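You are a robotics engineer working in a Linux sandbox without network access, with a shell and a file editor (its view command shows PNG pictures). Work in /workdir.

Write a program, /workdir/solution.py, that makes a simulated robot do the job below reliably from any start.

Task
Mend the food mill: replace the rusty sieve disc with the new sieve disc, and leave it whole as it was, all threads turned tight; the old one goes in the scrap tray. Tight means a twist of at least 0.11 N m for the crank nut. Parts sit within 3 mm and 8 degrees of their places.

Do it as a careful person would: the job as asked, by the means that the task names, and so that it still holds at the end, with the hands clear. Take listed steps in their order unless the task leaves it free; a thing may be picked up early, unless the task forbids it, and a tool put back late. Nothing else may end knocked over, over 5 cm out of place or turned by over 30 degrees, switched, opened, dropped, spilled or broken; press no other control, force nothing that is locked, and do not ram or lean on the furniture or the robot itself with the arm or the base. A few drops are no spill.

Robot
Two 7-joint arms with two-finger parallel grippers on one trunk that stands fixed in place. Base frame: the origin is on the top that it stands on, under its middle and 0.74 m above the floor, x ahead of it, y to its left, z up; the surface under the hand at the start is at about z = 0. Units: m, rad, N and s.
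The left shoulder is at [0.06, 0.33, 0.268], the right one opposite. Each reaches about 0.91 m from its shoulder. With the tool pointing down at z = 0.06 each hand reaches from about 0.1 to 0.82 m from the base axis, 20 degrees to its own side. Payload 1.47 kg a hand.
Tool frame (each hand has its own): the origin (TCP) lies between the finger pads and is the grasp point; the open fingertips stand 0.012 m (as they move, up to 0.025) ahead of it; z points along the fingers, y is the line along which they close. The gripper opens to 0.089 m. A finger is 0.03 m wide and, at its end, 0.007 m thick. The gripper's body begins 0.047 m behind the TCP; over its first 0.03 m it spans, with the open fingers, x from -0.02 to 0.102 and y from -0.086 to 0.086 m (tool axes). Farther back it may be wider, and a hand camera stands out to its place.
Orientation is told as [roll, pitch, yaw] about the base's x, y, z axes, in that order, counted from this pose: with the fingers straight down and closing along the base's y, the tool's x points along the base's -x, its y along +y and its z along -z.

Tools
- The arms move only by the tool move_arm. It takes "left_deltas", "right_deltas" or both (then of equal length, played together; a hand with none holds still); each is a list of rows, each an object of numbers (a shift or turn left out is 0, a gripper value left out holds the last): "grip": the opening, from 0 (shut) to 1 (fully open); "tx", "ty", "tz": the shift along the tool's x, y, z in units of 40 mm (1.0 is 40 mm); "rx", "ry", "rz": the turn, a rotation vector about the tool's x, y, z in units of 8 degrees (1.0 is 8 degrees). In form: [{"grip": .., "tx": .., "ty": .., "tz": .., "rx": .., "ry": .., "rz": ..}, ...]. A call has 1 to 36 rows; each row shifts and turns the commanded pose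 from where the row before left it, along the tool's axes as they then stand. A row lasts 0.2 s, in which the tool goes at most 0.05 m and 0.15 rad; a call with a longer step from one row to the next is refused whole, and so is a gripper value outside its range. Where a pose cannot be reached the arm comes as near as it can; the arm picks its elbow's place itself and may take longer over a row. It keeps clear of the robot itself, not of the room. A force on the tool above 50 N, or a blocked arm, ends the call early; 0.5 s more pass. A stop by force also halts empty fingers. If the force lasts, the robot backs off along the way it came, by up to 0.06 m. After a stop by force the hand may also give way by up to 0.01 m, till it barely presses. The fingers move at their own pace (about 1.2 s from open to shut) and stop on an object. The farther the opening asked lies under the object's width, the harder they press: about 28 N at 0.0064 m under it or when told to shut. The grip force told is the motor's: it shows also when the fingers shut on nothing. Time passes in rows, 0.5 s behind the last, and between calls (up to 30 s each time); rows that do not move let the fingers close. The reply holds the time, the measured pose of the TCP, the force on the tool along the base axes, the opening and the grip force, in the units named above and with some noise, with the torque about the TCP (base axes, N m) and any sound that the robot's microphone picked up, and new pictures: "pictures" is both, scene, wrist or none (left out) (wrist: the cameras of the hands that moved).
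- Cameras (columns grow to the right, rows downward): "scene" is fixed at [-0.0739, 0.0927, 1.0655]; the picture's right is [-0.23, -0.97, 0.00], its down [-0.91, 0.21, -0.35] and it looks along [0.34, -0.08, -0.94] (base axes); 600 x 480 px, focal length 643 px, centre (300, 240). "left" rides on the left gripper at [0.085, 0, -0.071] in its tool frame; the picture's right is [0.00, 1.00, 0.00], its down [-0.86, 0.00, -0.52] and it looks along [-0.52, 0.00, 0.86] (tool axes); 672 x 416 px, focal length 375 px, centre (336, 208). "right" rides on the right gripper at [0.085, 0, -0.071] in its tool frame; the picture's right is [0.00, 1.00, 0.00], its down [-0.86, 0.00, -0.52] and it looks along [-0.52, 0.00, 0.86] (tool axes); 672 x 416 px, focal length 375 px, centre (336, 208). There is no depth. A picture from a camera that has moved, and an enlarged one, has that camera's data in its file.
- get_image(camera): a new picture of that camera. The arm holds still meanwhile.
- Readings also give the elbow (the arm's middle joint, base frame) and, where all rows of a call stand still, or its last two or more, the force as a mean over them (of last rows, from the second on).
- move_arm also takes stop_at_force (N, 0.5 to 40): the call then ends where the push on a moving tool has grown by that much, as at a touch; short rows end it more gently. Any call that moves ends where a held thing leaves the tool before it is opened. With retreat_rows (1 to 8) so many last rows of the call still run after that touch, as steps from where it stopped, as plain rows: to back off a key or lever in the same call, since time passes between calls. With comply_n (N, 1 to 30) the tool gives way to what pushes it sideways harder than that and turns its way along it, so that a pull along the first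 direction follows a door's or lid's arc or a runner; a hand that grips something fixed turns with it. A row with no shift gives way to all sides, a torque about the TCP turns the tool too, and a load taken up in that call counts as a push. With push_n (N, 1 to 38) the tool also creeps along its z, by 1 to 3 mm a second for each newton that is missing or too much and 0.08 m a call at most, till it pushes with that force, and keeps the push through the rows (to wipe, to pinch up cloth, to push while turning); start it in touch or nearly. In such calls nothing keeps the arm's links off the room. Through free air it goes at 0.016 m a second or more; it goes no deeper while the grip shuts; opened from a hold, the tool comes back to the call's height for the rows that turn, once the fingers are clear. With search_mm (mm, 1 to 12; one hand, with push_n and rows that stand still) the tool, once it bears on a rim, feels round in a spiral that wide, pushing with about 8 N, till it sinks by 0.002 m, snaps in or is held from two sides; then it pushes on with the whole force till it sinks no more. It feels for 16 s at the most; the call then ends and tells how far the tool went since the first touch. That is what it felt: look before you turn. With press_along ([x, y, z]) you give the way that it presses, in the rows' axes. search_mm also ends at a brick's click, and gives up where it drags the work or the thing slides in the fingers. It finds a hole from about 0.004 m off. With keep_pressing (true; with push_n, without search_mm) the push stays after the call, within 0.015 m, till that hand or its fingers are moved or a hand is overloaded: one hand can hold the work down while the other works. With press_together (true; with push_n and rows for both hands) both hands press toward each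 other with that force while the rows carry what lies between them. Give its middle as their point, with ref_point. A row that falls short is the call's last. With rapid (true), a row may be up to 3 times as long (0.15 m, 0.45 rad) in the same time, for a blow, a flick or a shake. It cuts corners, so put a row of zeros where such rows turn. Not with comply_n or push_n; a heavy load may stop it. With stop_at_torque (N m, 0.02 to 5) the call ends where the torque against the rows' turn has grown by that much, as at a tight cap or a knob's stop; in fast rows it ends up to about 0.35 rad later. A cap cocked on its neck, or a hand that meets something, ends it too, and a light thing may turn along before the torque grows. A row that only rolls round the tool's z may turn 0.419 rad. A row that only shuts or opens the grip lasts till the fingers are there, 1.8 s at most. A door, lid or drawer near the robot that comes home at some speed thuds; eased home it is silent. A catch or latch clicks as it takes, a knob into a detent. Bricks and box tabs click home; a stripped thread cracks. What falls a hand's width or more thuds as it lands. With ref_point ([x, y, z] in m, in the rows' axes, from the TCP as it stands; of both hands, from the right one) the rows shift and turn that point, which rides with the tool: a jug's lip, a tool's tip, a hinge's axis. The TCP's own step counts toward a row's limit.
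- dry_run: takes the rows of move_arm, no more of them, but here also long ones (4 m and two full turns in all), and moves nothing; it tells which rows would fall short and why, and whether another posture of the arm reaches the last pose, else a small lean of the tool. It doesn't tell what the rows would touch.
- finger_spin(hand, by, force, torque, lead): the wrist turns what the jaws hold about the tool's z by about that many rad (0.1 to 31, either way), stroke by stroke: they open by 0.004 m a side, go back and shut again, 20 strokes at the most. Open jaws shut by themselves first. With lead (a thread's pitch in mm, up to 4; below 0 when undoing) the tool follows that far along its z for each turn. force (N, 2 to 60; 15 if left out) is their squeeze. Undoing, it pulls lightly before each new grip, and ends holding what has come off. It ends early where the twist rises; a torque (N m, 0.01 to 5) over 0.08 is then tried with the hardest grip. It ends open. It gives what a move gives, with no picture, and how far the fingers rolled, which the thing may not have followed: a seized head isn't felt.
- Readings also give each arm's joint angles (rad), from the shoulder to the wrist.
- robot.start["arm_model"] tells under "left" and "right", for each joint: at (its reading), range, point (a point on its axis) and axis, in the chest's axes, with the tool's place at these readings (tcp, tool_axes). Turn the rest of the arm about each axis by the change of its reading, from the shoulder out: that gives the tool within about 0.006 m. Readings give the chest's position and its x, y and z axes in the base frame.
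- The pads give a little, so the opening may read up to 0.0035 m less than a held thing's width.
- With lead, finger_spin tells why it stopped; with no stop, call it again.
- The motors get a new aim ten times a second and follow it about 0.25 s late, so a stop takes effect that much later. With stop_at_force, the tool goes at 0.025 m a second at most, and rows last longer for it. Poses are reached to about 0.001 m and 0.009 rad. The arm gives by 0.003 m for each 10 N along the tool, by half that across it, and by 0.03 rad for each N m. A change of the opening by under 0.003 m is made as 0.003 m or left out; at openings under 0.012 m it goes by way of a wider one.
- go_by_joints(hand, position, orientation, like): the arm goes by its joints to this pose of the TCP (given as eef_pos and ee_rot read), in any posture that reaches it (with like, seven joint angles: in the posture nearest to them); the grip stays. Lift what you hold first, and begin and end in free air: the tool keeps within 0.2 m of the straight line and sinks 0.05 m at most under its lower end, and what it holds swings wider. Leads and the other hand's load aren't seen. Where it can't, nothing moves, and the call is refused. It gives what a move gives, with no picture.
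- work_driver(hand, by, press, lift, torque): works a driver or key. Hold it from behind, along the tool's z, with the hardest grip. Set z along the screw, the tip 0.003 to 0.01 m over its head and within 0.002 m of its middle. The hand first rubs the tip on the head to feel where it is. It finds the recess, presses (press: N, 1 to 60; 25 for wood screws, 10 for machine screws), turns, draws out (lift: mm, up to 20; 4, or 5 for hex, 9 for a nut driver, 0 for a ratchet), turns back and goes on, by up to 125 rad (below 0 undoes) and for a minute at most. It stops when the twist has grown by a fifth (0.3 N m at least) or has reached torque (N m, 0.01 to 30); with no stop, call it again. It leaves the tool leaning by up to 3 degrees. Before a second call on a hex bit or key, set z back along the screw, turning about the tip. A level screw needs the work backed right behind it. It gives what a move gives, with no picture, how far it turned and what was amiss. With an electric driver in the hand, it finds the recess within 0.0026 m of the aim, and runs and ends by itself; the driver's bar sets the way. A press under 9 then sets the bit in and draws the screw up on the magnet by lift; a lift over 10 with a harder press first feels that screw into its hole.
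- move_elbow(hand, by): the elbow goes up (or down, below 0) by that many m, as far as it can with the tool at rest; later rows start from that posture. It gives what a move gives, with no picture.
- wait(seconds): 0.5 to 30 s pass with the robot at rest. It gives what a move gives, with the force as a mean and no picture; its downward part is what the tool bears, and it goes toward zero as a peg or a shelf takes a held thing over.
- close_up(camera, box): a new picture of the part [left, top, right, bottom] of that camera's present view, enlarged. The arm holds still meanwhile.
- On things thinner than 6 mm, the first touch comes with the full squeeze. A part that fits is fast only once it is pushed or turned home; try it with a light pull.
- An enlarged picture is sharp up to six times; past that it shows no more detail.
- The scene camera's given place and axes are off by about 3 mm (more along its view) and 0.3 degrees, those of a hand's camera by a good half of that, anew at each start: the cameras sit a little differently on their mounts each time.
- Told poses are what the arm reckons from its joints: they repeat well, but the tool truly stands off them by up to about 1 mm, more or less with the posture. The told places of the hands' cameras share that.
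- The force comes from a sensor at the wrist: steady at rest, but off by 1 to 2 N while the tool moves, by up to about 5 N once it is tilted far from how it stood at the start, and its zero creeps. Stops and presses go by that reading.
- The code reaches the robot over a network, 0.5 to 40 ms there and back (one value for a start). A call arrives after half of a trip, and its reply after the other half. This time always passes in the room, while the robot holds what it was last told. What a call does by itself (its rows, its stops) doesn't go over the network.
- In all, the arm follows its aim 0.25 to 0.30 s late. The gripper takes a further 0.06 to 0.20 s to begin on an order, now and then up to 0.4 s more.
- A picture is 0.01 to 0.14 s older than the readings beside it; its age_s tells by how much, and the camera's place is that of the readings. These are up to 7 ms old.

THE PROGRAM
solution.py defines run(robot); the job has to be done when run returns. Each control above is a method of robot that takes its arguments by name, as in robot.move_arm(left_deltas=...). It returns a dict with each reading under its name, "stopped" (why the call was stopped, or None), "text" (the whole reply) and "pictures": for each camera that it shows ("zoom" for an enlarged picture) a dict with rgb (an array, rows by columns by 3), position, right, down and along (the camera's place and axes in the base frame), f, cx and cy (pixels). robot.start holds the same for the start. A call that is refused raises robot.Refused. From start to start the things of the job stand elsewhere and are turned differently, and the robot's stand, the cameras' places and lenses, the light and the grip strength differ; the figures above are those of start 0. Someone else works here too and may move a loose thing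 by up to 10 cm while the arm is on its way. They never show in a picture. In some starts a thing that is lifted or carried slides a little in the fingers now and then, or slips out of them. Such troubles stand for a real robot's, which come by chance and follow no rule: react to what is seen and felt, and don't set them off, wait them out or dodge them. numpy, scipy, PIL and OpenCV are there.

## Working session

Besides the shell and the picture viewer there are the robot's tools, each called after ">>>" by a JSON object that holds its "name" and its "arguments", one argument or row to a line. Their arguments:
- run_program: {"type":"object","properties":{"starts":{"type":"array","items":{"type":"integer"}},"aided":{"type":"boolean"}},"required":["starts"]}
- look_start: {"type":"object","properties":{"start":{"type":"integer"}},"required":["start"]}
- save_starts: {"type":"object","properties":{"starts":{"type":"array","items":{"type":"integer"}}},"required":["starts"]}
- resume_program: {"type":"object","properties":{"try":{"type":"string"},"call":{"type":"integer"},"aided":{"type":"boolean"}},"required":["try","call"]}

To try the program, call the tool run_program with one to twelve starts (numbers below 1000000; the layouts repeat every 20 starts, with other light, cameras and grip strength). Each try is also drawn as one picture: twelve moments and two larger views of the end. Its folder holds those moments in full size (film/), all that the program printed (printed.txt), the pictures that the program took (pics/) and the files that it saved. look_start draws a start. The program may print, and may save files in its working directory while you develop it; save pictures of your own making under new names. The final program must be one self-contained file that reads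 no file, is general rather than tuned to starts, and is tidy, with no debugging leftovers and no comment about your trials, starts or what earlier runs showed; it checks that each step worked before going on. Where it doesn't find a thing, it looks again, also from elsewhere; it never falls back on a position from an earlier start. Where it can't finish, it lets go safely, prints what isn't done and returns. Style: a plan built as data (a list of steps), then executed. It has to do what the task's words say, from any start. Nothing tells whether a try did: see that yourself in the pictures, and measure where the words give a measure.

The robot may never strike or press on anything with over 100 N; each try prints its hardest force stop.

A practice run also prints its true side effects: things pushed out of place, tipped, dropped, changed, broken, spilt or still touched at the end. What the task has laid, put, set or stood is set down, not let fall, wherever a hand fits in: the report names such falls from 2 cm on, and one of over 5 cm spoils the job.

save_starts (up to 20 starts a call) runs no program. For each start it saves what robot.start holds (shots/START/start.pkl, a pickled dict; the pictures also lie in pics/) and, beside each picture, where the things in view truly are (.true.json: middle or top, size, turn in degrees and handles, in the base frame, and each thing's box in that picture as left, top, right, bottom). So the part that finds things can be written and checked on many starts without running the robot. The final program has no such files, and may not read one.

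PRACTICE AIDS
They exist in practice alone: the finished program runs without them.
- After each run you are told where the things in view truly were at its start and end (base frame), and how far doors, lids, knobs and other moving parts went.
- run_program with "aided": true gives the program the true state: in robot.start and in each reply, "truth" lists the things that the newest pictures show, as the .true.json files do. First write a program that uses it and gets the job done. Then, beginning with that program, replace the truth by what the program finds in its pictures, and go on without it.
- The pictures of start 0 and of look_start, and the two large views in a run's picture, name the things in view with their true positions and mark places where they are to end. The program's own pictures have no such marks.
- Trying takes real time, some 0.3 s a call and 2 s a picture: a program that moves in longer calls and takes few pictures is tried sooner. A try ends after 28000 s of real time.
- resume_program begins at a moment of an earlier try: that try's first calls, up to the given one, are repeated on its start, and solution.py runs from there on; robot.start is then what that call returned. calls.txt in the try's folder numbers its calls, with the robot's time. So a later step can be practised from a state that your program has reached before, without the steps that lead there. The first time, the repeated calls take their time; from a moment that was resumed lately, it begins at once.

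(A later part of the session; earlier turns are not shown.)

```bash
cd /workdir && cat src/h_scene.py
```

```text
# ---------------------------------------------------------------- knowing what is where

VIEWPOINTS = [((0.38, 0.30), 0.5), ((0.33, 0.22), 1.4), ((0.38, 0.5), 2.6)]     # place, mirrored for the right hand, and roll
MORE_VIEWPOINTS = [((0.36, 0.02), 0.9), ((0.26, 0.1), 4.4)]
SEARCH_PLACES = [(0.3, 0.0), (0.32, -0.35), (0.32, 0.35), (0.6, -0.3), (0.6, 0.3), (0.25, -0.62), (0.25, 0.62)]


def stands(pose):
    """Whether a thing stands upright on the table or on the tray's floor."""
    return pose.tilt < 0.12 and pose.p[2] < TRAY_FLOOR + 0.003


class Scene:
    """What is known of the things, and the ways of looking that keep it up to date."""

    def __init__(self, robot):
        link, self.table = Link(robot), Table()
        self.left, self.right = Hand(link, 'left', self.table), Hand(link, 'right', self.table)
        self.working = None     # the hand in use; the other one rests
        self.mill = None        # its pose, with the origin on the table
        self.seats = {part: Pose(part.seat_z * UP) for part in (OLD_DISC, *STACK)}
        self.fitted = {}        # the parts on the post; their poses, like the seats, in the mill's frame
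        self.lying = {}         # the poses of the loose things
        self.lost = {}          # the last known poses of the things that have to be looked for
        self.shunned = []       # places where something unknown lies

    def pose_of(self, thing):
        return self.mill @ self.fitted[thing] if thing in self.fitted else self.lying[thing]

    def middle_of(self, thing):
        return self.pose_of(thing).apply(thing.shape.middle)

    def neighbours(self, part, gap):
        """The other loose things that come within gap of the part's middle, nearest first."""
        gaps = {other: apart(self.middle_of(other), self.middle_of(part)) - other.radius for other in self.lying if other is not part}
        return sorted((other for other in gaps if gaps[other] < gap), key=gaps.get)

    def forget(self, thing):
        self.fitted.pop(thing, None)
        self.lying.pop(thing, None)

    def lose(self, thing, pose):
        self.forget(thing)
        self.lost[thing] = pose

    def put(self, thing, pose):
        """Notes where a thing is: on the post, standing, or however it has come to lie."""
        self.forget(thing)
        self.lost.pop(thing, None)
        if apart(pose.p, self.mill.p) < 0.004 and pose.tilt < 0.45 and pose.p[2] > 0.02:
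            self.fitted[thing] = self.mill.inverse() @ pose
        elif stands(pose):
            self.lying[thing] = Pose.at(at_height(pose.p, TRAY_FLOOR * self.over_tray(pose.p)), pose.yaw)
        else:
            self.lying[thing] = pose

    def over_tray(self, point, margin=0.0):
        return TRAY in self.lying and bool(np.abs(self.lying[TRAY].inverse().apply(point)[:2]).max() < 0.078 - margin)

    def over_mill(self, point):
        return apart(point, self.mill.p) < RIM_RADIUS + 0.01

    def in_the_way(self, hand, but=None):
        """The shapes, with their poses, that may hide something from this hand's camera."""
        shapes = [(part.shape, self.pose_of(part)) for part in self.fitted if part is not but]
        return shapes + [(RIM, self.mill)] + ([(hand.part.shape, hand.pose @ hand.hold)] if hand.part else [])

    def footprints(self, tall_only=False):
        circles = [(self.mill.p, RIM_RADIUS if tall_only else 0.11)]
        circles += [(self.mill.apply([-x, 0, 0]), 0.015) for x in (0.11, 0.14, 0.17, 0.195)]
        circles += [(place, 0.02) for place in self.shunned if not tall_only]
        return circles + [(self.middle_of(thing), thing.radius) for thing in self.lying if thing is PADDLE or not tall_only]

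    def relief(self, but=None):
        """What may be in the way; of a part on the post, only the loose things."""
        self.table.explain(self.footprints())
        things = self.lying if but in self.fitted else (*self.fitted, *self.lying)
        clouds = [self.pose_of(thing).apply(thing.shape.cloud) for thing in things if thing is not but]
        return Relief(self.table, np.vstack(clouds + [self.mill.apply(MILL_CLOUD)] * (but not in self.fitted)))

    # -------- looking

    def look(self, hand):
        picture = hand.link.call('get_image', camera=hand.name)['pictures'][hand.name]
        view = View(picture, hand.pose, hand.opening, hand.mount or Pose(), hand.palette)
        hand.palette = view.palette
        if not hand.part:
            self.table.take_in(view)
        log_view(self, hand, view)  #D
        return view

    def view_from(self, hand, pose):
        """A view from that pose, or from as near to it as the arm gets."""
        with suppress(OutOfReach):
            hand.travel(pose, opening=None if hand.part else FULL_OPENING)
        return self.look(hand)

    def overviews(self, hand, viewpoints):
        return (self.view_from(hand, hand.over((x, y * hand.side), 0.42, roll, LOOK_DOWN)) for (x, y), roll in viewpoints)

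    def views_round(self, hand, place, z):
        """Three views of the place, from different sides."""
        point = hand.base + np.clip(apart(place, hand.base), 0.26, 0.58) * heading(hand.bearing(place))
        rolls = (1.3, 3.1, 4.9) if hand.easy_roll < np.pi else (4.9, 3.1, 1.3)
        return (self.view_from(hand, hand.over(point, z, roll, 0.15 if z < 0.3 else 0.35)) for roll in rolls)

    def survey(self):
        views, middle = [], np.array([0.32, 0.0, 0.0])
        for viewpoints in (VIEWPOINTS, MORE_VIEWPOINTS):
            for hand in (self.left, self.right):
                self.use(hand, calibrated=False)
                views += self.overviews(hand, viewpoints)
            centre = find_rim(views, middle, 0.4)
            yaw = None if centre is None else find_handle(views, centre)
            found = {thing: max((find_standing(view, thing, middle, 0.6) for view in views), key=lambda fit: fit[0])[1] for thing in (TRAY, NEW_DISC)}
            if yaw is not None and all(found.values()):
                self.mill, self.lying = Pose.at(centre, yaw), found
                self.table.explain(self.footprints())
                return
        raise Trouble('the mill, the tray and the new disc are not all to be seen')

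    def use(self, hand, calibrated=True):
        """Gets the other hand out of the way."""
        (self.left if hand is self.right else self.right).rest()
        self.working = hand
        if calibrated and hand.mount is None:
            self.calibrate(hand)

    def calibrate(self, hand):
        """Looks at the mill's rim from all sides, to learn how the camera sits on the hand."""
        views = []
        for roll, z in ((0.8, 0.24), (2.35, 0.175), (3.9, 0.22), (5.45, 0.175)):
            hand.travel(hand.over(self.mill.p, z, roll), opening=0.05)
            views.append(self.look(hand))
            if self.track_mill(hand, views[-1]) > 0.015:
                raise Trouble('the mill has moved')
        mount, centre = calibrate(views, self.mill.p)
        note('mount', hand.name, mount.p * 1e3, np.degrees(mount.lean), [round(quality([view], RIM, Pose(centre)), 2) for view in views])  #D
        yaw = find_handle(views, centre)
        if yaw is None or min(quality([view], RIM, Pose(centre)) for view in views) < 0.6:
            raise Trouble('the views of the mill do not agree')
        hand.mount, self.mill = mount, Pose.at(centre, yaw)
        return views

    def study_mill(self):
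        """Notes how the crank and the paddle stand, to put them back the same way."""
        hand = self.right
        self.use(hand, calibrated=False)
        views = self.calibrate(hand)
        self.fitted = {part: self.seats[part] for part in (OLD_DISC, NUT)}
        guesses = [self.mill @ Pose.at(CRANK.seat_z * UP, yaw) for yaw in yaws_of(CRANK, 0.08)]
        score, crank = locate(views, CRANK.shape, guesses, (0.002, 0.002, 0), FLAT, self.in_the_way(hand))
        note('crank', score, crank.p, np.degrees(crank.yaw))  #D
        if score < 0.36:
            raise Trouble('the crank is not to be seen on the mill')
        self.fitted[CRANK] = self.seats[CRANK] = Pose.at(CRANK.seat_z * UP, crank.yaw - self.mill.yaw)
        seats = [Pose.at(PADDLE.seat_z * UP, self.seats[CRANK].yaw + k * np.pi / 2) for k in range(4)]
        note('paddle', [round(quality(views, PADDLE.shape, self.mill @ seat, self.in_the_way(hand)), 2) for seat in seats])  #D
        self.seats[PADDLE] = max(seats, key=lambda seat: quality(views, PADDLE.shape, self.mill @ seat, self.in_the_way(hand)))
        self.fitted[PADDLE] = self.seats[PADDLE]

    def track_mill(self, hand, view):
        """Brings the mill's pose up to date, with more views if need be; tells by how much its place changed."""
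        before = self.mill.p
        centre = find_rim([view], before, 0.014, self.in_the_way(hand), depth=0.0 if hand.mount else 0.008)
        if centre is not None:
            yaw = find_handle([view], centre, self.in_the_way(hand))
            self.mill = Pose.at(centre, self.mill.yaw if yaw is None else yaw)
            compare('food mill bowl', self.mill)  #D
            return apart(centre, before)
        for view in chain(self.views_round(hand, before, 0.32), self.overviews(hand, VIEWPOINTS + MORE_VIEWPOINTS)):
            centre = find_rim([view], before, 0.25, self.in_the_way(hand)[-1:])
            yaw = None if centre is None else find_handle([view], centre, self.in_the_way(hand)[-1:])
            if yaw is not None:
                self.mill = Pose.at(centre, yaw)
                return np.inf
        raise Trouble('the mill is not to be seen')

    def track(self, hand, view, thing):
        """Brings the pose of a standing or fitted thing up to date; tells by how much it changed."""
        if thing in self.fitted:
            return self.track_mill(hand, view)
        before = self.lying[thing]
        _, pose = find_standing(view, thing, before.p, 0.16, self.in_the_way(hand), before)
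        if pose is None:
            self.lose(thing, before)
            self.seek(thing)
            return np.inf
        compare(thing.name, pose)  #D
        self.lying[thing] = pose if thing.period else Pose(pose.p, before.R)
        return apart(pose.p, before.p) + (0.03 * abs(wrap(pose.yaw - before.yaw, thing.period)) if thing.period else 0)

    def seek(self, thing):
        """Looks for a lost thing: closely where it was last, and then all over the table, until it is sure."""
        last, best = self.lost[thing], (0, None)
        for place, z in [(last.p, 0.24), (last.p, 0.42)] + [(at_height(place, 0.0), 0.42) for place in SEARCH_PLACES]:
            spare, pose = self.look_for(thing, place, z, last)
            for _ in range(3):
                if pose is not None and thing is not TRAY and (z > 0.3 or apart(pose.p, place) > 0.05):
                    place, z = pose.p, 0.24
                    spare, pose = self.look_for(thing, place, z, pose)
            best = max(best, (spare, pose), key=lambda fit: fit[0])
            if spare > 0.1:
                break
        if best[1] is None:
            raise Trouble(f'the {thing.name} is not to be seen')
        compare(thing.name, best[1])  #D
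        self.put(thing, best[1])

    def look_for(self, thing, place, z, guess):
        hand = min((self.left, self.right), key=lambda hand: hand.discomfort(place) + 0.05 * (hand is not self.working) - bool(hand.part))
        self.use(hand)
        outward = (place - self.mill.p) * (1, 1, 0)
        under_rim = 0.03 < np.linalg.norm(outward) < 0.16 and place[2] < 0.06 and not in_bowl(place - self.mill.p, 0.0)
        views = list(self.views_round(hand, self.mill.p + 0.17 * outward / np.linalg.norm(outward) if under_rim else place, z))
        if apart(place, self.mill.p) < 0.1:
            self.track_mill(hand, views[-1])
        return self.make_out(hand, views, thing, place, z, guess)

    def make_out(self, hand, views, thing, place, z, guess):
        for part in (CRANK, PADDLE):        # a knock may have turned them
            if part in self.fitted and apart(place, self.mill.p) < 0.3:
                pose = find_near(views, part, self.pose_of(part), self.in_the_way(hand, but=part), loose=part is CRANK)
                self.fitted[part] = self.mill.inverse() @ pose if pose else self.fitted[part]
        others = self.in_the_way(hand) + [(other.shape, pose) for other, pose in self.lying.items()]
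        if thing is TRAY:
            return max((find_standing(view, thing, place, z, others) for view in views), key=lambda fit: fit[0])
        views = [view.kept_to(self.table.ground(), self.mill) for view in views]
        return find_fallen(views, thing, place, z, self.mill, others, self.table.headroom(), [guess, self.mill @ self.seats[thing]])

    def see_in_place(self, hand, view, part, loose=False):
        """Checks that the part is close to where it should be, and notes where exactly."""
        pose = find_near([view], part, self.pose_of(part), self.in_the_way(hand, but=part), loose)
        if pose is None:
            if part in self.fitted:
                self.lose(part, self.pose_of(part))
            raise Trouble(f'the {part.name} is not where it was expected')
        compare(part.name, pose)  #D
        if part in self.fitted:
            self.fitted[part] = self.mill.inverse() @ pose
        else:
            self.lying[part] = pose
        if part is CRANK and part in self.fitted:       # the paddle turns with it
            self.fitted[PADDLE] = Pose.at(PADDLE.seat_z * UP, self.fitted[CRANK].yaw + self.seats[PADDLE].yaw - self.seats[CRANK].yaw)
        return pose

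    def see_hold(self, hand, view):
        """Notes how the part sits in the fingers; tells whether it could be seen."""
        hold = find_held(view, hand.part, hand.hold)
        hand.hold = hold or hand.hold
        compare(hand.part.name, hold and hand.pose @ hold)  #D
        return hold is not None
```

```bash
cd /workdir && cat src/i_handling.py
```

```text
# ---------------------------------------------------------------- taking parts and putting them down

PALM_Z = 0.072          # the TCP's height where the palm touches the post
HOLD_DOWN, EASE_OFF = lift_row(-0.0012), lift_row(0.0012)   # a push on the nut keeps the mill from turning along


class Handling(Scene):
    """Takes parts from wherever they are, and sets them down."""

    def __init__(self, robot):
        super().__init__(robot)
        self.free_turn = 0.0    # how far the nut can surely be turned before it bears

    # -------- choosing

    @staticmethod
    def first_in_reach(hand, options, limit):
        """Of the options (cost, poses to go through, choice), the cheapest choice that the arm can carry out."""
        failed = []
        for cost, poses, choice in sorted(options, key=lambda option: option[0]):
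            if cost > limit or len(failed) > 24:
                break
            if all(poses[0].angle_to(pose) > 0.16 or apart(poses[0].p, pose.p) > 0.07 for pose in failed):
                if hand.reaches(*poses):
                    note('chosen', hand.name, cost, len(options), len(failed), poses[-1].p, np.degrees(poses[-1].lean), hand.roll_for(poses[-1].p, poses[-1].yaw))  #D
                    return choice
                failed.append(poses[0])
        note('none', hand.name, len(options), len(failed), min([option[0] for option in options], default=0))  #D
        return None

    def poised(self, grasp):
        """The pose from which the hand comes at a part, along its fingers."""
        return grasp.backed(max(0.055, (0.175 if self.over_mill(grasp.p) else 0.095) - grasp.p[2]))

    def ways_to_take(self, hand, part, holds):
        pose, seat, relief = self.pose_of(part), self.mill @ self.seats[part], self.relief(but=part)
        all_clear = part in self.fitted and not self.neighbours(part, 0.05)
        for hold in holds:
            grasp = hold.grasp(pose)
            if grasp.tilt > 1.15 or part in self.fitted and hold.pose.tilt > 0.01:
                continue
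            cost = hold.cost + hand.strain(grasp) + 10 * max(0.0, -hold.pose.apply(part.shape.middle)[0]) * (part is CRANK)
            if part.period and part.is_held_true(hold.pose):
                cost += max(0.0, abs(hand.roll_for(seat.p, seat.yaw - hold.pose.yaw) - np.pi) - 2.2)
            for extra, variant in ((0.0, hold), (0.6, replace(hold, spread=0.009))):
                if not all_clear:
                    extra += relief.crowding(grasp.apply(swept_hull(variant.opening, hold.width)))
                if extra < np.inf and (part in self.fitted or fits_round(hold.pose.apply(part.shape.cloud), variant)):
                    yield cost + extra, (self.poised(grasp), grasp), variant
                    break

    def choose_hold(self, part, may_uncover):
        """The hand to take the part with, and its hold: if possible one that the part can be fitted with."""
        hands = (self.left, self.right) if part is OLD_DISC else (self.right, self.left)
        for askew in (False, True):
            for hand in hands:
                if apart(self.pose_of(part).p, hand.base) < 0.8:
                    self.use(hand)
                    options = list(self.ways_to_take(hand, part, part.all_holds if askew else part.true_holds))
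                    hold = self.first_in_reach(hand, options, 9 if askew else 1.5)
                    if hold:
                        return hand, hold
        if may_uncover and part in self.lying and self.uncover(part):
            return self.choose_hold(part, may_uncover)
        self.left.tried, self.right.tried = [], []
        if part in self.lying:
            self.lose(part, self.lying[part])
        raise Trouble(f'there is no way to take the {part.name}')

    def uncover(self, part):
        """Lays aside what keeps the fingers from a fallen part, which may come along with it; tells whether there was such a thing."""
        covers = [other for other in self.neighbours(part, part.radius + 0.03) if other is not TRAY]
        if in_bowl(self.middle_of(part) - self.mill.p, 0.0):
            covers += sorted(self.fitted, key=lambda other: -other.seat_z)
        if covers:
            hand = self.fetch(covers[0], may_uncover=False)
            self.lose(part, self.lying[part])
            self.park(hand)
            self.seek(part)
        return bool(covers)

    def spot_for(self, hand):
        """A free place for the held part: near the mill, in easy reach, and away from all that is tall or unknown."""
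        spots = self.table.grid.reshape(-1, 3)
        way = self.mill.p + np.linspace(0.2, 1.0, 6)[:, None, None] * (spots - self.mill.p)
        room, headroom = self.table.room(self.footprints())(spots), self.table.headroom()(way)
        hand_room = self.table.room(self.footprints(tall_only=True) + [(foot, 0.1) for foot in ROBOT_FEET])(spots)
        lacks = [(12, hand.part.radius + 0.05 - room), (5, 0.13 - hand_room), (0.7 if hand.hold.tilt < 0.5 else 4, 0.2 - hand_room),
                 (2, HAND_RADIUS + 0.1 - headroom[-1]), (3, HAND_RADIUS + 0.01 - headroom.min(axis=0))]
        cost = np.linalg.norm(spots - self.mill.p, axis=1) + 5 * hand.discomfort(spots) + sum(weight * np.maximum(0, lack) for weight, lack in lacks)
        log_map(self, spots[cost.argmin()], cost.min())  #D
        return spots[cost.argmin()]

    def placing(self, hand, spot):
        """The hand's pose that sets its part on the spot, as nearly upright as the hand can lean."""
        hold, shape, relief = hand.hold, hand.part.shape, self.relief()
        righting = np.cross(hold.R[:, 2], UP)
        righting *= hold.tilt / max(np.linalg.norm(righting), 1e-9)
        cloud, body, options = hold.apply(shape.cloud), hull(round(hand.opening + 0.016, 3)), []
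        for angle in np.arange(hold.tilt, -1e-6, -0.08):
            lean = turned(righting * angle / max(hold.tilt, 1e-9))
            under_part, under_hand = -(cloud @ lean[2]).min(), -(body @ lean[2]).min()
            fall = max(0.0, under_hand - under_part)
            if fall > 0.01 or angle > 1.15:
                continue
            for roll in np.arange(0.6, 5.75, 0.15):
                R = turned(hand.yaw_for(spot, roll) * UP) @ lean
                pose = Pose(at_height(spot - R @ hold.apply(shape.middle), spot[2] + under_part + fall), R)
                cost = 2 * (hold.tilt - angle) + 20 * fall + hand.strain(pose) + relief.crowding(pose.apply(body))
                options.append((cost, (pose.raised(0.09), pose), pose))
        pose = self.first_in_reach(hand, options, 9)
        if pose is None:
            raise Trouble(f'there is no way to set the {hand.part.name} down at {spot.round(2)}')
        return pose

    # -------- taking a part

    def fetch(self, part, may_uncover=True):
        """Gets the part into a hand, from the mill or from where it lies; gives that hand."""
        for _ in range(5):
            hand, hold = self.choose_hold(part, may_uncover)
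            grip = self.grip_by_sight if part in self.fitted or stands(self.lying[part]) else self.grip_by_feel
            pose = grip(hand, part, hold)
            if pose is not None:
                break
        else:
            raise Trouble(f'the {part.name} does not stay in its place')
        if part is NUT and part in self.fitted:
            self.unscrew(hand)
            pose = hand.pose @ hold.pose
        hand.part, hand.hold = part, hand.pose.inverse() @ pose
        hand.hold.p[1] = hold.pose.p[1]
        self.forget(part)
        hand.rise(by_feel=pose.p[2] > 0.002)
        return hand

    def grip_by_sight(self, hand, part, hold):
        """Comes down round the part, centres the fingers on it and shuts them; gives its pose, or None if it has moved."""
        hand.travel(self.poised(hold.grasp(self.pose_of(part))), opening=hold.opening)
        view = self.look(hand)
        if self.track(hand, view, part) > 0.012:
            return None
        if part is CRANK and part in self.fitted:
            self.see_in_place(hand, view, part, loose=True)
        grasp = hold.grasp(self.pose_of(part))
        hand.settle(self.poised(grasp), 0.001)
        on_palm = part in self.fitted and grasp.p[2] < PALM_Z
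        if hand.feel(grasp, 3, slowly=0.014 if on_palm else 0.004) and not (on_palm and hand.pose.p[2] < PALM_Z + 0.002):
            hand.tried.append(self.poised(grasp))
            raise Trouble(f'the hand met something on its way down to the {part.name}')
        hand.play([STILL])
        pose = self.see_in_place(hand, self.look(hand), part, loose=part is CRANK and part in self.fitted)
        off = (hand.pose.inverse() @ hold.grasp(pose)).p * (1, 1, 0)
        if np.linalg.norm(off) > 0.0012:
            hand.go(Pose(hand.pose.apply(off), hand.pose.R))
        hand.shut_on(part, hold.width)
        return pose

    def grip_by_feel(self, hand, part, hold):
        """Takes a part that lies askew. A touch may shift it, so it counts as lost until it is held."""
        pose = self.lying[part]
        grasp = hold.grasp(pose)
        self.lose(part, pose)
        hand.tried.append(self.poised(grasp))
        hand.travel(self.poised(grasp), opening=hold.opening)
        hand.settle(self.poised(grasp), 0.001)
        if not hand.slide(grasp, 3, slowly=0.006):
            note('touched', np.linalg.norm(hand.pose.p - grasp.p), hand.reading('force'))  #D
            if np.linalg.norm(hand.pose.p - grasp.p) > 0.005:
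                raise Trouble(f'the hand met something on its way to the {part.name}')
            hand.play([lift_row(0.002)])
        if hold.slant:      # it comes into line only as it is lifted
            hand.play([grip_row(0.0)] + hand.rows_through(hand.path(hand.pose, hand.pose.backed(0.02).raised(0.07), 0.006)))
        hand.shut_on(part, hold.width)
        del self.lost[part]
        return hand.pose @ hold.pose if hold.slant else pose

    def nut_turned(self, angle):
        self.fitted[NUT] = Pose(max(NUT.seat_z, self.fitted[NUT].p[2] + PITCH * angle / (2 * np.pi)) * UP)
        self.free_turn = max(0.0, self.free_turn + angle)

    def regrip_nut(self, hand, direction):
        hand.regrip(self.fitted[NUT].p[2] - NUT.true_holds[0].pose.p[2], direction)

    def unscrew(self, hand):
        """Turns the gripped nut stroke by stroke, until a light pull shows it to be off its thread."""
        self.nut_turned(0.0)
        if self.fitted[NUT].p[2] > POST_TOP - 0.005 and not hand.tug():
            return
        if hand.room_to_turn(1) < 2.5:
            self.regrip_nut(hand, 1)
        hand.play([HOLD_DOWN] + roll_rows(1.4, 0.06, PITCH) + [EASE_OFF])
        note('loosened', hand.pose.p, hand.reading('force'), hand.twist)  #D
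        for _ in range(16):
            angle = hand.room_to_turn(1)
            hand.play(roll_rows(angle, 0.41, PITCH) + [STILL])
            note('undo', self.free_turn, hand.pose.p, hand.reading('force'), hand.opening, hand.wrist)  #D
            if not hand.tug():
                return
            hand.play(roll_rows(-0.4, 0.41, PITCH))     # so that it is not let go on the very end of its thread
            self.nut_turned(angle - 0.4)
            self.regrip_nut(hand, 1)
        raise Trouble('the nut does not come off')

    # -------- putting a part down

    def set_down(self, hand, spot, hold_seen):
        """Lowers the held part by feel until it bears, lets go and looks how it has come to rest."""
        part, target = hand.part, self.placing(hand, spot)
        if hand.pose.angle_to(target) > 0.5 or apart(hand.pose.p, target.p) > 0.07:
            hand.travel(target.raised(0.09))
        hand.go(Pose(at_height(target.p, hand.pose.p[2]), target.R))
        bears = hand.feel(target.raised(-0.014), 3, slowly=0.024, crawl=0.0025)
        note('contact', bears, hand.pose.p[2] - target.p[2], np.degrees((hand.pose @ hand.hold).tilt))  #D
        if hold_seen and (not bears or hand.pose.p[2] > target.p[2] + 0.016):
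            raise Trouble(f'the {part.name} did not come to stand')
        pose = Pose(at_height(hand.pose.p, target.p[2]), hand.pose.R) @ hand.hold
        hand.let_go()
        self.lose(part, pose)
        hand.go(hand.pose.backed(0.07), step=0.02)
        if hold_seen and pose.tilt < 0.12 and target.tilt < 0.35:
            self.put(part, Pose.at(at_height(pose.p, 0.0), pose.yaw))
            self.track(hand, self.look(hand), part)
        else:
            self.seek(part)

    def park(self, hand):
        """Sets the held part down on a free place."""
        part, spot = hand.part, self.spot_for(hand)
        self.shunned.append(spot)       # until it has proved good
        hand.travel(self.placing(hand, spot).raised(0.09))
        view = self.look(hand)
        hold_seen = self.see_hold(hand, view) and not self.lost       # a lost part may hang on the held one
        ground = spot + np.vstack([ring(share * (part.radius + 0.015), 0.0, 24) for share in (0.3, 0.55, 0.8, 1.0)])
        held = hand.pose @ hand.hold
        ground = ground[view.open_to(ground, [(part.shape, Pose(held.p + shift, held.R)) for shift in ring(0.005, 0.0, 6)])]
        note('ground', len(ground), view.shows_table(ground).sum())  #D
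        if hold_seen and np.count_nonzero(~view.shows_table(ground)) > 12:
            raise Trouble('something lies on the chosen place')
        self.set_down(hand, spot, hold_seen)
        self.shunned.pop()

    def is_scrapped(self, part):
        return part is OLD_DISC and part in self.lying and self.over_tray(self.lying[part].p, 0.054) and self.middle_of(part)[2] < 0.025

    def lay_aside(self, part):
        """Gets the part to stand upright on the open table; one that has fallen over may take several rounds."""
        for _ in range(6):
            if self.is_scrapped(part) or part in self.lying and stands(self.lying[part]) and not self.neighbours(part, 0.0):
                return
            self.park(self.fetch(part))
        raise Trouble(f'the {part.name} does not come to stand upright')
```

```bash
cd /workdir && cat src/j_job.py src/k_plan.py
```

```text
# ---------------------------------------------------------------- the job

AIMS = [(0, 0), (1, 0), (-1, 0), (0, 1), (0, -1), (2, 0), (-2, 0)]      # in units of a part's play
TIGHT = 0.165           # the twist that the nut is turned to
DRAG = 0.06             # how far the crank turns along with it at the last


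class Job(Handling):
    """The actions that the plan is made of. After trouble and recover, each can be begun again."""

    def over_tray_floor(self, hand):
        """The hand's pose with its part just over the tray's rim, and so that three sides of the tray are in view."""
        pose = self.placing(hand, self.lying[TRAY].p + TRAY_FLOOR * UP)
        return Pose(pose.p + 0.03 * UP - 0.025 * heading(pose.yaw), pose.R)

    def beside_tray(self, hand, target):
        """The nearest pose from which the held part can be brought in level to the target."""
        relief, options = self.relief(), []
        body = np.vstack([hull(0.04), hand.hold.apply(hand.part.shape.cloud[::10])]) @ target.R.T
        for offset in np.vstack([ring(radius, 0.0, 20) for radius in (0.14, 0.17, 0.2)]):
            pose = Pose(target.p + offset, target.R)
            way = [*np.linspace(target.p, pose.p, 4)[1:], *np.linspace(pose.p, pose.raised(0.12).p, 4)[1:]]
            crossing = sum(self.over_tray(point, -hand.part.radius) for point in np.linspace(hand.pose.p, pose.p, 12))
            cost = 2 * apart(hand.pose.p, pose.p) + 0.7 * crossing + hand.strain(pose) + relief.crowding(np.vstack([body + point for point in way]))
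            options.append((cost, (pose, target), pose))
        return self.first_in_reach(hand, options, 4) or target

    def scrap(self, part):
        """Brings the part in low from the side, since it must not fall into the tray, and sets it down there."""
        if self.is_scrapped(part):
            return
        hand = self.fetch(part)
        for _ in range(5):
            hand.travel(self.beside_tray(hand, self.over_tray_floor(hand)))
            self.see_hold(hand, self.look(hand))
            target = self.over_tray_floor(hand)
            hand.go(Pose(at_height(hand.pose.p, target.p[2]), hand.pose.R))
            if not hand.slide(target, 5, slowly=0.001):
                raise Trouble(f'the {part.name} met something on its way to the tray')
            hand.play([STILL])
            view = self.look(hand)
            hold_seen = self.see_hold(hand, view)
            if self.track(hand, view, TRAY) < 0.03:
                break
        else:
            raise Trouble('the tray does not stay in its place')
        self.set_down(hand, self.lying[TRAY].p + TRAY_FLOOR * UP, hold_seen)
        if not self.is_scrapped(part):
            raise Trouble(f'the {part.name} does not lie in the tray')

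    # -------- putting a part on the post

    def seat_of(self, hand, part):
        """Where the held part has to come to lie."""
        if part is CRANK:
            paddle = self.pose_of(PADDLE)
            return Pose.at(at_height(paddle.p, part.seat_z), paddle.yaw + self.seats[CRANK].yaw - self.seats[PADDLE].yaw)
        if part is PADDLE:
            return self.mill @ self.seats[part]
        wrist = hand.side * 2.5 if part is NUT else hand.easy_roll - np.pi
        return Pose.at(at_height(self.mill.p, part.seat_z), hand.yaw_with_wrist(self.mill.p, wrist) + hand.hold.yaw)

    def bring(self, part):
        """Fetches the part, once all that goes under it is in, and holds it over the post; gives the hand and the seat."""
        for lower in STACK[:STACK.index(part)]:
            self.fit(lower)
        hand = self.fetch(part)
        for _ in range(5):
            if not part.is_held_true(hand.hold):
                break
            seat = self.seat_of(hand, part)
            hand.travel(Pose(at_height(seat.p, CLEAR_Z + 0.002), seat.R) @ hand.hold.inverse())
            view = self.look(hand)
            if not self.see_hold(hand, view):
                break
            if self.track_mill(hand, view) < 0.008 and part.is_held_true(hand.hold):
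                if part is CRANK:
                    self.see_in_place(hand, view, PADDLE)
                return hand, self.seat_of(hand, part)
        raise Trouble(f'the {part.name} cannot be brought true over the post')

    def is_seated(self, part):
        return part in self.fitted and self.fitted[part].p[2] < part.seat_z + 0.005

    def fit(self, part):
        """Slides the part onto the post, trying next to the aim where it meets an edge."""
        if self.is_seated(part):
            return
        hand, seat = self.bring(part)
        if not any(self.enter(hand, part, Pose(seat.p + hand.pose.R @ [x, y, 0] * part.play, seat.R)) for x, y in AIMS):
            raise Trouble(f'the {part.name} does not go onto the post')
        if part is CRANK:       # turned to where it stood, with the paddle
            seat = Pose.at(seat.p, (self.mill @ self.seats[part]).yaw + DRAG)
            held = hand.pose @ hand.hold
            hand.go(held.nudged(np.r_[np.zeros(5), wrap(seat.yaw - held.yaw)], np.zeros(3)) @ hand.hold.inverse())
        hand.let_go()
        self.lose(part, seat)       # until it has been seen there
        hand.rise()
        view = self.look(hand)
        if self.track_mill(hand, view) > 0.015:
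            raise Trouble('the mill has moved')
        self.put(part, Pose(at_height(self.mill.p, part.seat_z), seat.R))
        self.see_in_place(hand, view, part, loose=True)
        if not self.is_seated(part):
            raise Trouble(f'the {part.name} stands too high')
        if part is not CRANK:
            self.fitted[part] = Pose.at(part.seat_z * UP, self.fitted[part].yaw)

    def over_entry(self, hand, part, seat):
        """Brings the part to just above where it slides on; gives the hand's pose for the seated part."""
        home = seat @ hand.hold.inverse()
        start = home.raised(part.entry_z - part.seat_z + 0.004)
        if hand.pose.p[2] > start.p[2] + 0.004:
            hand.settle(Pose(at_height(start.p, hand.pose.p[2]), start.R), 0.0015)
            if hand.feel(start, 4, slowly=0.003):
                raise Trouble(f'the {part.name} met something over the post')
        else:
            hand.go(Pose(at_height(hand.pose.p, start.p[2]), hand.pose.R))
        hand.settle(start, 0.4 * part.play)
        return home

    def enter(self, hand, part, seat):
        """One try at sliding the part down to that seat; tells whether it got there."""
        home = self.over_entry(hand, part, seat)
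        depth = part.entry_z - part.seat_z
        note('enter', hand.pose.p, home.p)  #D
        if hand.feel(home.raised(depth - 0.007), 4, slowly=0.02, crawl=0.0015) and hand.pose.p[2] > home.p[2] + depth - 0.004:
            note('stalled', hand.pose.p[2] - home.p[2] - depth, hand.reading('force'))  #D
            return False
        lowest = max(home.p[2], PALM_Z + 0.002)
        hand.slide(Pose(at_height(home.p, lowest - 0.003 * (lowest == home.p[2])), home.R), 5, slowly=0.008)
        note('down', hand.pose.p[2] - lowest, hand.reading('force'))  #D
        if hand.pose.p[2] > lowest + 0.009:       # it may have slid a little in the fingers
            raise Trouble(f'the {part.name} sticks on the post')
        return True

    # -------- the nut

    def start_nut(self):
        """Sets the nut on the post and turns it under a light push; a light pull shows whether its thread has taken."""
        hand, seat = self.bring(NUT)
        if not hand.feel(self.over_entry(hand, NUT, seat), 3, slowly=0.02, crawl=0.0015):
            raise Trouble('the nut did not meet the post')
        nut = hand.pose @ hand.hold
        note('nut on post', nut.p, hand.reading('force'))  #D
        angles = np.arange(0.135, hand.room_to_turn(-1), 0.135)
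        hand.part = None
        self.lose(NUT, nut)         # until it is known to be fast
        hand.play(hand.rows_through([Pose.at(nut.p, nut.yaw - angle) @ hand.hold.inverse() for angle in angles]), push_n=4)
        nut = hand.pose @ hand.hold
        note('first stroke', nut.p, hand.reading('force'), hand.wrist)  #D
        fast = hand.tug()
        del self.lost[NUT]
        if not fast:
            hand.part = NUT
            raise Trouble('the thread does not take')
        self.fitted[NUT], self.free_turn = Pose(nut.p[2] * UP), self.free_turn - angles[-1]
        if hand.pose.tilt > 0.03 or apart(hand.pose.p, nut.p) > 0.0015:
            hand.play([grip_row(hand.opening + 0.012)])
            hand.settle(Pose.at(nut.p - NUT.true_holds[0].pose.p[2] * UP, hand.pose.yaw), 0.0008)
            hand.shut_on(NUT, hand.gripped_width)

    def tighten(self):
        if self.working.opening > self.working.gripped_width + 0.005:
            self.start_nut()
        hand = self.working
        for _ in range(16):
            self.regrip_nut(hand, -1)
            fast = min(hand.room_to_turn(-1), max(0.0, self.free_turn - 2.3))
            slow = max(0.0, hand.room_to_turn(-1) - fast - 0.1)
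            rows = roll_rows(-fast, 0.41, PITCH) + roll_rows(-slow, 0.13, PITCH)
            bears = hand.play(rows + [STILL], stop_at_torque=0.07 if slow else 0.12)
            self.nut_turned(-fast - slow)
            note('do', fast, slow, bears, hand.pose.p, hand.twist, hand.opening, hand.wrist)  #D
            if bears and self.snug(hand):
                hand.let_go()
                return
        raise Trouble('the nut does not get tight')

    def snug(self, hand):
        """Turns on in small steps and reads the twist at rest; tells whether the nut is tight."""
        if hand.room_to_turn(-1) < 1.0:
            self.regrip_nut(hand, -1)
        twists = []
        while len(twists) < 26:
            hand.play(([] if twists else [HOLD_DOWN]) + roll_rows(-0.044, 0.1) + [STILL] * 2)
            twists.append(hand.twist)
            note('snug', hand.twist, hand.opening, hand.reading('force'), hand.pose.p, np.degrees(hand.pose.yaw))  #D
            if twists[-1] >= TIGHT or min(twists[-8:]) >= 0.125 and len(twists) >= 8:
                return True
            if len(twists) >= 7 and max(twists[-7:]) < 0.04:
                break
        return False

    # -------- at the end, and after trouble

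    def inspect(self):
        """Looks from two sides whether every part sits in its place."""
        hand, views = self.working, []
        for turn in (0.0, 1.5 if hand.easy_roll < np.pi else -1.5):
            hand.travel(hand.over(self.mill.p, 0.18, hand.easy_roll + turn), opening=0.06)
            views.append(self.look(hand))
            if self.track_mill(hand, views[-1]) > 0.015:
                raise Trouble('the mill has moved')
        for part in reversed(STACK):
            seat = self.mill @ self.seats[part]
            pose = find_near(views, part, Pose(seat.p, self.pose_of(part).R), self.in_the_way(hand, but=part), loose=True)
            compare(part.name, pose)  #D
            if pose is None or np.linalg.norm(pose.p - seat.p) > 0.004 or pose.tilt > 0.14:
                raise Trouble(f'the {part.name} does not sit in its place')
            self.fitted[part] = self.mill.inverse() @ pose

    def clear_hands(self):
        for hand in (self.left, self.right):
            hand.rest()

    def empty_hands(self):
        for hand in (self.left, self.right):
            if not hand.part and (hand.opening < 0.036 or hand.reading('finger_force') > 3):
                hand.let_go()
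            hand.rise(by_feel=True)
            if hand.part:
                self.park(hand)

    def recover(self):
        """Empties the hands, finds what is lost, and stands every loose part upright on the open table."""
        self.empty_hands()
        for thing in list(self.lost):
            self.seek(thing)
        for part in sorted(set(self.lying) - {TRAY}, key=lambda part: (stands(self.lying[part]), part.radius)):
            self.lay_aside(part)


# ---------------------------------------------------------------- the plan

@dataclass
class Step:
    aim: str
    action: object
    arguments: tuple = ()
    tries: int = 20


PLAN = [
    Step('find the mill, the tray and the new disc', Job.survey, tries=2),
    Step('note how the mill is built', Job.study_mill),
    Step('undo the crank nut and lay it aside', Job.lay_aside, (NUT,)),
    Step('lift the crank off and lay it aside', Job.lay_aside, (CRANK,)),
    Step('lift the paddle out and lay it aside', Job.lay_aside, (PADDLE,)),
    Step('put the rusty disc in the scrap tray', Job.scrap, (OLD_DISC,)),
    Step('put the new disc in', Job.fit, (NEW_DISC,)),
    Step('put the paddle back', Job.fit, (PADDLE,)),
    Step('put the crank back', Job.fit, (CRANK,)),
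    Step('start the crank nut on its thread', Job.start_nut),
    Step('turn the crank nut tight', Job.tighten),
    Step('check that the mill is whole', Job.inspect, tries=2),
    Step('take the hands clear', Job.clear_hands),
]
LAST_RESORT = [
    Step('set down what is held', Job.empty_hands, tries=3),
    Step('take the hands clear', Job.clear_hands, tries=1),
]


def carry_out(job, step):
    """Tries the step, recovering after each trouble; tells whether it is done."""
    for attempt in range(step.tries):
        try:
            if attempt and step in PLAN:
                job.recover()
            note('=====', step.aim); snapshot(job, step, attempt)  #D
            step.action(job, *step.arguments)
            return True
        except Exception as trouble:
            print(f'{step.aim}: {trouble}')
            trace(trouble)  #D
            if isinstance(trouble, Slipped):
                job.lose(trouble.part, trouble.pose)
    return False


def run(robot):
    job = Job(robot)
    for number, step in enumerate(PLAN):
        if skip(job, number): continue  #D
        if not carry_out(job, step):
            for resort in LAST_RESORT:
                carry_out(job, resort)
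            print('Not done: ' + '; '.join(rest.aim for rest in PLAN[number:]))
            return
    print('The mill is mended.')
```

```bash
cd /workdir && cat build.py devhooks.py xloop.py t7.py t18.py; ls runs | tail -5; ls runs/046* | head -20; df -h . | tail -1
```

```text
import glob, sys, re
s=''.join(open(f).read() for f in sorted(glob.glob('/workdir/src/*.py')))
if 'final' in sys.argv: s=''.join(l for l in s.splitlines(True) if not l.rstrip().endswith('#D'))
else:
    s+=open('/workdir/devhooks.py').read()
    for f in sys.argv[1:]:
        s+= "\n_RESUME = %r\n" % open(f).read() if f.endswith('.txt') else open(f).read()
compile(s,'solution.py','exec'); open('/workdir/solution.py','w').write(s); print(len(s.splitlines()),'lines')


# ======== development hooks
import pickle as _pk, traceback as _tb, time as _time
np.set_printoptions(suppress=True, precision=4, linewidth=200)
_D = dict(n=0, t=0.0, truth={}, views=[], job=None, maps=[], pics=0)
_NAMES = {'new sieve disc': 'sieve disc', 'paddle': 'mill paddle', 'crank': 'mill crank'}
def _fmt(x):
    if isinstance(x, (float, np.floating)): return round(float(x), 4)
    if isinstance(x, np.ndarray): return x.round(4 if np.abs(x).max() < 1 else 1)
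    return x
import builtins as _bi
def note(*a):
    with open('log.txt', 'a') as f: _bi.print(f"  [{_D['n']} {_D['t']:.0f}s]", *map(_fmt, a), file=f)
def print(*a): _bi.print(f"[{_D['n']}]", *a); note('PRINT', *a)
def log_call(link, control, arguments, reply):
    _D['n'] += 1; _D['t'] = reply.get('t', _D['t'])
    if reply.get('stopped') and 'asked' not in reply['stopped']: note('STOP', control, reply['stopped'])
    for k in reply:
        if 'sound' in k or 'hear' in k: print('SOUND', reply[k])
    if control == 'dry_run' and 'fall short' in reply['text']: note('dry', reply['text'][:230].replace(chr(10), ' '))
    if control == 'get_image': _D['truth'] = {t['name']: t for t in reply.get('truth') or []}
def log_view(job, hand, view):
    _D['job'] = job
    P = lambda p: None if p is None else (p.p.copy(), p.R.copy())
    _D['views'].append(dict(n=_D['n'], hand=hand.name, pose=P(hand.pose), opening=hand.opening, mount=P(hand.mount), tint=hand.palette, part=hand.part and hand.part.name,
                            hold=P(hand.hold), mill=P(job.mill), fitted={k.name: P(v) for k, v in job.fitted.items()}, lying={k.name: P(v) for k, v in job.lying.items()}, truth=_D['truth'], joints=hand.reading('joint angles'), lost={k.name: P(v) for k, v in job.lost.items()}))
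    _pk.dump(_D['views'], open('views.pkl', 'wb'))
def log_map(job, spot, cost):
    note('spot', spot, cost)
    im = np.dstack([job.table.known * 200] * 3).astype(np.uint8)
    for c, r in job.footprints(): im[job.table.distance(c) < r] = (200, 100, 0)
    im[job.table.distance(spot) < 0.02] = (0, 0, 255)
    cv2.imwrite(f"map{_D['n']}.png", cv2.resize(im.transpose(1, 0, 2)[::-1, ::-1], None, fx=4, fy=4, interpolation=cv2.INTER_NEAREST))
def compare(name, pose):
    t = _D['truth'].get(_NAMES.get(name, name))
    if not t or 'centre' not in t or pose is None: return
    off = {'crank': (0.0317, 0, 0.0168), 'paddle': (0.009, 0, 0.034), 'food mill bowl': (-0.0513, 0.0085, 0.059), 'crank nut': (0, 0, 0.0085)}.get(name, (0, 0, 0.01))
    a = np.radians(t['yaw'])
    c = Pose.at(pose.p, a + (0 if name in ('crank', 'paddle', 'food mill bowl') else 0)).apply(off) if name != 'crank' else pose.apply(off)
    note('   truth', name, 'err mm', ((c - t['centre']) * 1e3).round(1), 'yaw', round(np.degrees(pose.yaw), 1), t['yaw'], 'tilt', round(np.degrees(pose.tilt), 1), t['tilt'], 'at', t['centre'])
_run = run
def run(robot):
    try: _run(robot)
    except Exception: _tb.print_exc(); print(_tb.format_exc())
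    note('end')
import io as _io, base64 as _b64, zlib as _zl
_THINGS = {t.name: t for t in (TRAY, OLD_DISC, NEW_DISC, PADDLE, CRANK, NUT)}
_RESUME = None
def trace(e):
    if not isinstance(e, Trouble): print(_tb.format_exc())
def snapshot(job, step, attempt=0):
    _D['step'] = step
    class P(_pk.Pickler):
        def persistent_id(self, o):
            if isinstance(o, Thing): return ('T', o.name)
            if isinstance(o, Link): return ('L',)
            if isinstance(o, Hand): return ('H', o.name)
            if isinstance(o, Pose): return ('P', o.p.tolist(), o.R.tolist())
            if isinstance(o, Table): return ('M', np.packbits(o.known).tobytes())
    f = _io.BytesIO(); P(f).dump((PLAN.index(step) if step in PLAN else -1, _D['n'], job.__dict__, job.left.__dict__, job.right.__dict__))
    open(f"state_{_D['n']}.txt", 'w').write(_b64.b64encode(_zl.compress(f.getvalue())).decode())
def skip(job, number):
    global _RESUME
    if _RESUME is None: return False
    if isinstance(_RESUME, str):
        class U(_pk.Unpickler):
            def persistent_load(self, i):
                if i[0] == 'T': return _THINGS[i[1]]
                if i[0] == 'L': return job.left.link
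                if i[0] == 'H': return hands[i[1]]
                if i[0] == 'P': return Pose(np.array(i[1]), np.array(i[2]))
                t = Table(); t.known = np.unpackbits(np.frombuffer(i[1], np.uint8))[:t.known.size].reshape(t.known.shape).astype(bool); return t
        hands = dict(left=job.left, right=job.right)
        _RESUME, _D['n'], j, l, r = U(_io.BytesIO(_zl.decompress(_b64.b64decode(_RESUME)))).load()
        job.__dict__.update(j); job.left.__dict__.update(l); job.right.__dict__.update(r); job.left.table = job.right.table = job.table
    if number < _RESUME: return True
    _RESUME = None
    return False
_FITS = []
def note_fit(score, count=None, pose=None, rests=True):
    if pose is not None: return _FITS.append((score, count, pose)) if rests else None
    L = sorted(_FITS, key=lambda f: -(f[0] - score) * f[1]); _FITS.clear(); out = []
    for s, c, p in L:
        if all(np.linalg.norm(p.p - q.p) > 0.008 or np.linalg.norm(p.R[:, 2] - q.R[:, 2]) > 0.5 for _, _, q in out): out.append((s, c, p))
    return ' '.join(f"{s:.2f}x{c:.0f}@({p.p[0]:.3f},{p.p[1]:.3f},{p.p[2]:.3f})/{np.degrees(p.tilt):.0f}" for s, c, p in out[:3])

# repeated drops over the mill, for testing the recovery
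STACK = (OLD_DISC, PADDLE, CRANK, NUT)
_LOOP, _LOOP_SEED, _LOOP_SPREAD = [NUT] * 3 + [CRANK] * 2 + [PADDLE] * 3 + [OLD_DISC] * 3, 100, 0.025
_done = set()
def _drop(job, part, k):
    if k in _done: return print('CYCLE OK', part.name)
    for upper in reversed(STACK[STACK.index(part) + 1:]): job.lay_aside(upper)
    for lower in STACK[:STACK.index(part)]: job.fit(lower)
    rng = np.random.default_rng(_LOOP_SEED + k + int(abs(job.left.link.robot.start['left_eef_pos'][0] * 1e4 + job.left.link.robot.start['right_eef_pos'][1] * 1e7)))
    hand = job.fetch(part)
    pose = hand.clear(hand.over(job.mill.p + np.r_[rng.normal(0, _LOOP_SPREAD, 2), 0], 0.1, rng.uniform(1, 5.3)))
    hand.travel(pose.raised(0.03))
    side = rng.normal(0, 0.008, 2) * (rng.random() < 0.5)
    rows = hand.rows_through([Pose(pose.p + np.r_[side * j, 0.03 - 0.0 * j], pose.R) for j in range(1, 5)])
    hand.go(pose); hand.part = None
    hand.play([dict(row, **grip_row(hand.opening + 0.008)) for row in rows[1:]]); hand.play([grip_row(0.0)])
    _done.add(k); raise Slipped(part, hand.pose @ hand.hold)
def _loop(): PLAN[3:] = [Step(f'drop {k} {part.name}', _drop, (part, k), tries=9) for k, part in enumerate(_LOOP)]
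_loop()
from dev import *
import sys
G={'note':note}; G.update(compare=lambda *a:0); exec(src(),G); globals().update({k:v for k,v in G.items() if k[0]!='_'})
def others(v,part): return [(k.shape,v.mill@p) for k,p in v.fitted.items() if k is not part]+[(k.shape,p) for k,p in v.lying.items() if k is not part]+[(RIM,v.mill)]
TN={NEW_DISC:'sieve disc',PADDLE:'mill paddle',CRANK:'mill crank',NUT:'crank nut',OLD_DISC:'rusty sieve disc'}
CASES=[('030_start4',(194,196,198),NEW_DISC),('030_start4',(200,202,204),CRANK),('030_start4',(200,202,204),PADDLE),('030_start4',(223,225,227),NUT)]
if __name__=='__main__':
  ims=[]
  for run,ns,part in CASES:
    V=runviews(G,run); vs=[V(n) for n in ns if n in V.E]; t0=time.time()
    t=next(v.truth[TN[part]] for v in vs if TN[part] in v.truth)
    pose=find_fallen(vs,part,vs[0].hand_pose.p,0.22,vs[0].mill,others(vs[0],part))
    print(part.name,len(vs),t['centre'],t['tilt'],'->',pose and (pose.apply(part.shape.middle),np.degrees(pose.tilt)),round(time.time()-t0,1),'s')
    ims.append(draw(vs[1],[(part.shape,pose)],2,crop=(t['centre'],(390,330))))
  sheet(ims,4)
from t7 import *
from scipy.spatial import cKDTree
V=pickle.load(open('runs/046_start29/views.pkl','rb'))
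def near(n): return [e for e in V if e['n']<=n][-1]
for n,p,lean,roll,back in [(1426,[0.2204,-0.0667,0.1144],[-36.8,-2.7,0],2.6649,.0064),(1450,[0.2203,-0.0712,0.1138],[37.1,2.8,0],5.8074,.0072),(1522,[0.2152,-0.0649,0.1144],[-39.1,30.8,0],2.3857,.0068),(1583,[0.2143,-0.0629,0.112],[-41.8,45.4,0],2.2375,.0092),(1611,[0.227,-0.0671,0.1183],[-7.8,-3.3,0],5.6357,0)]:
    e=near(n); mill=Pose(*e['mill']); p=np.array(p)
    yaw=np.arctan2(p[1]-.33,p[0]-.06)+roll
    g=Pose(p,turned(yaw*UP)@turned(np.radians(lean))).backed(back)
    pts=g.inverse().apply(mill.apply(MILL_CLOUD))
    H=hull(0.021); d,i=cKDTree(H).query(pts); k=d.argmin()
    print(n,'nearest mill point (mill frame)',MILL_CLOUD[k].round(3),'hand frame',pts[k].round(4),round(d[k],4), 'post top in hand',g.inverse().apply(mill.apply([0,0,.119])).round(3))
    m=(pts[:,2]>0.0)&(np.abs(pts[:,0])<.12)&(np.abs(pts[:,1])<.1); print('   highest in hand frame', pts[m][np.argsort(-pts[m][:,2])[:1]].round(3))
046_start25
046_start28
046_start29
046_start31
046_start34
runs/046_start23:
calls.txt
film
film.png
log.txt
map1121.png
map1221.png
map1594.png
map1685.png
map1757.png
map1819.png
map1888.png
map1932.png
map1977.png
map2022.png
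map2081.png
map213.png
map2132.png
map321.png
map526.png
/dev/vda        252G  2.7G   79G   4% /
```

```bash
cd /workdir && cp old/final_v1.py solution.py && cp -r src old/src_v8; cat lg.sh f.sh ends.sh lastv.py
```

```text
#!/bin/bash
# lg.sh run from to [width]
awk -v a=$2 -v b=$3 '{match($0,/\[[0-9]+/); n=substr($0,RSTART+1,RLENGTH-1)+0; if(n>=a&&n<=b) print}' runs/$1/log.txt | sed 's/array//g; s/np.float64//g; s/  */ /g' | cut -c1-${4:-170}
#!/bin/bash
./lg.sh $1 $2 $3 ${4:-170} | grep -v "truth food\|handle\|rim \|tug\|undo \|snug\|anchors\|ground\| dry "
#!/bin/bash
# ends.sh run : montage of the last picture of each try
python3 mont.py a.png 4 0.7 $(for d in runs/$1_start*; do ls $d/pics/*.png | sort -t/ -k4 -V | tail -1; done)
ls -d runs/$1_start* | tr '\n' ' '
# lastv.py run:n ...   the view logged at or before call n, with the beliefs drawn
from t7 import *
ims=[]; sc=float(os.environ.get('S',0.65))
for a in sys.argv[1:]:
    run,ns=a.split(':'); V=runviews(G,run)
    for n in map(int,ns.split(',')):
        v=V(max(k for k in V.ns if k<=n)); it=[(k.shape,p) for k,p in v.lying.items()]+([(v.part.shape,v.hand_pose@v.hold)] if v.part else [])
        im=draw(v,it if os.environ.get('D','1')=='1' else []); cv2.putText(im,f"{run[4:]} {v.e['n']}",(5,20),0,0.6,(255,255,255),2); ims.append(im)
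sheet(ims,int(os.environ.get('C',3)),scale=sc)
```

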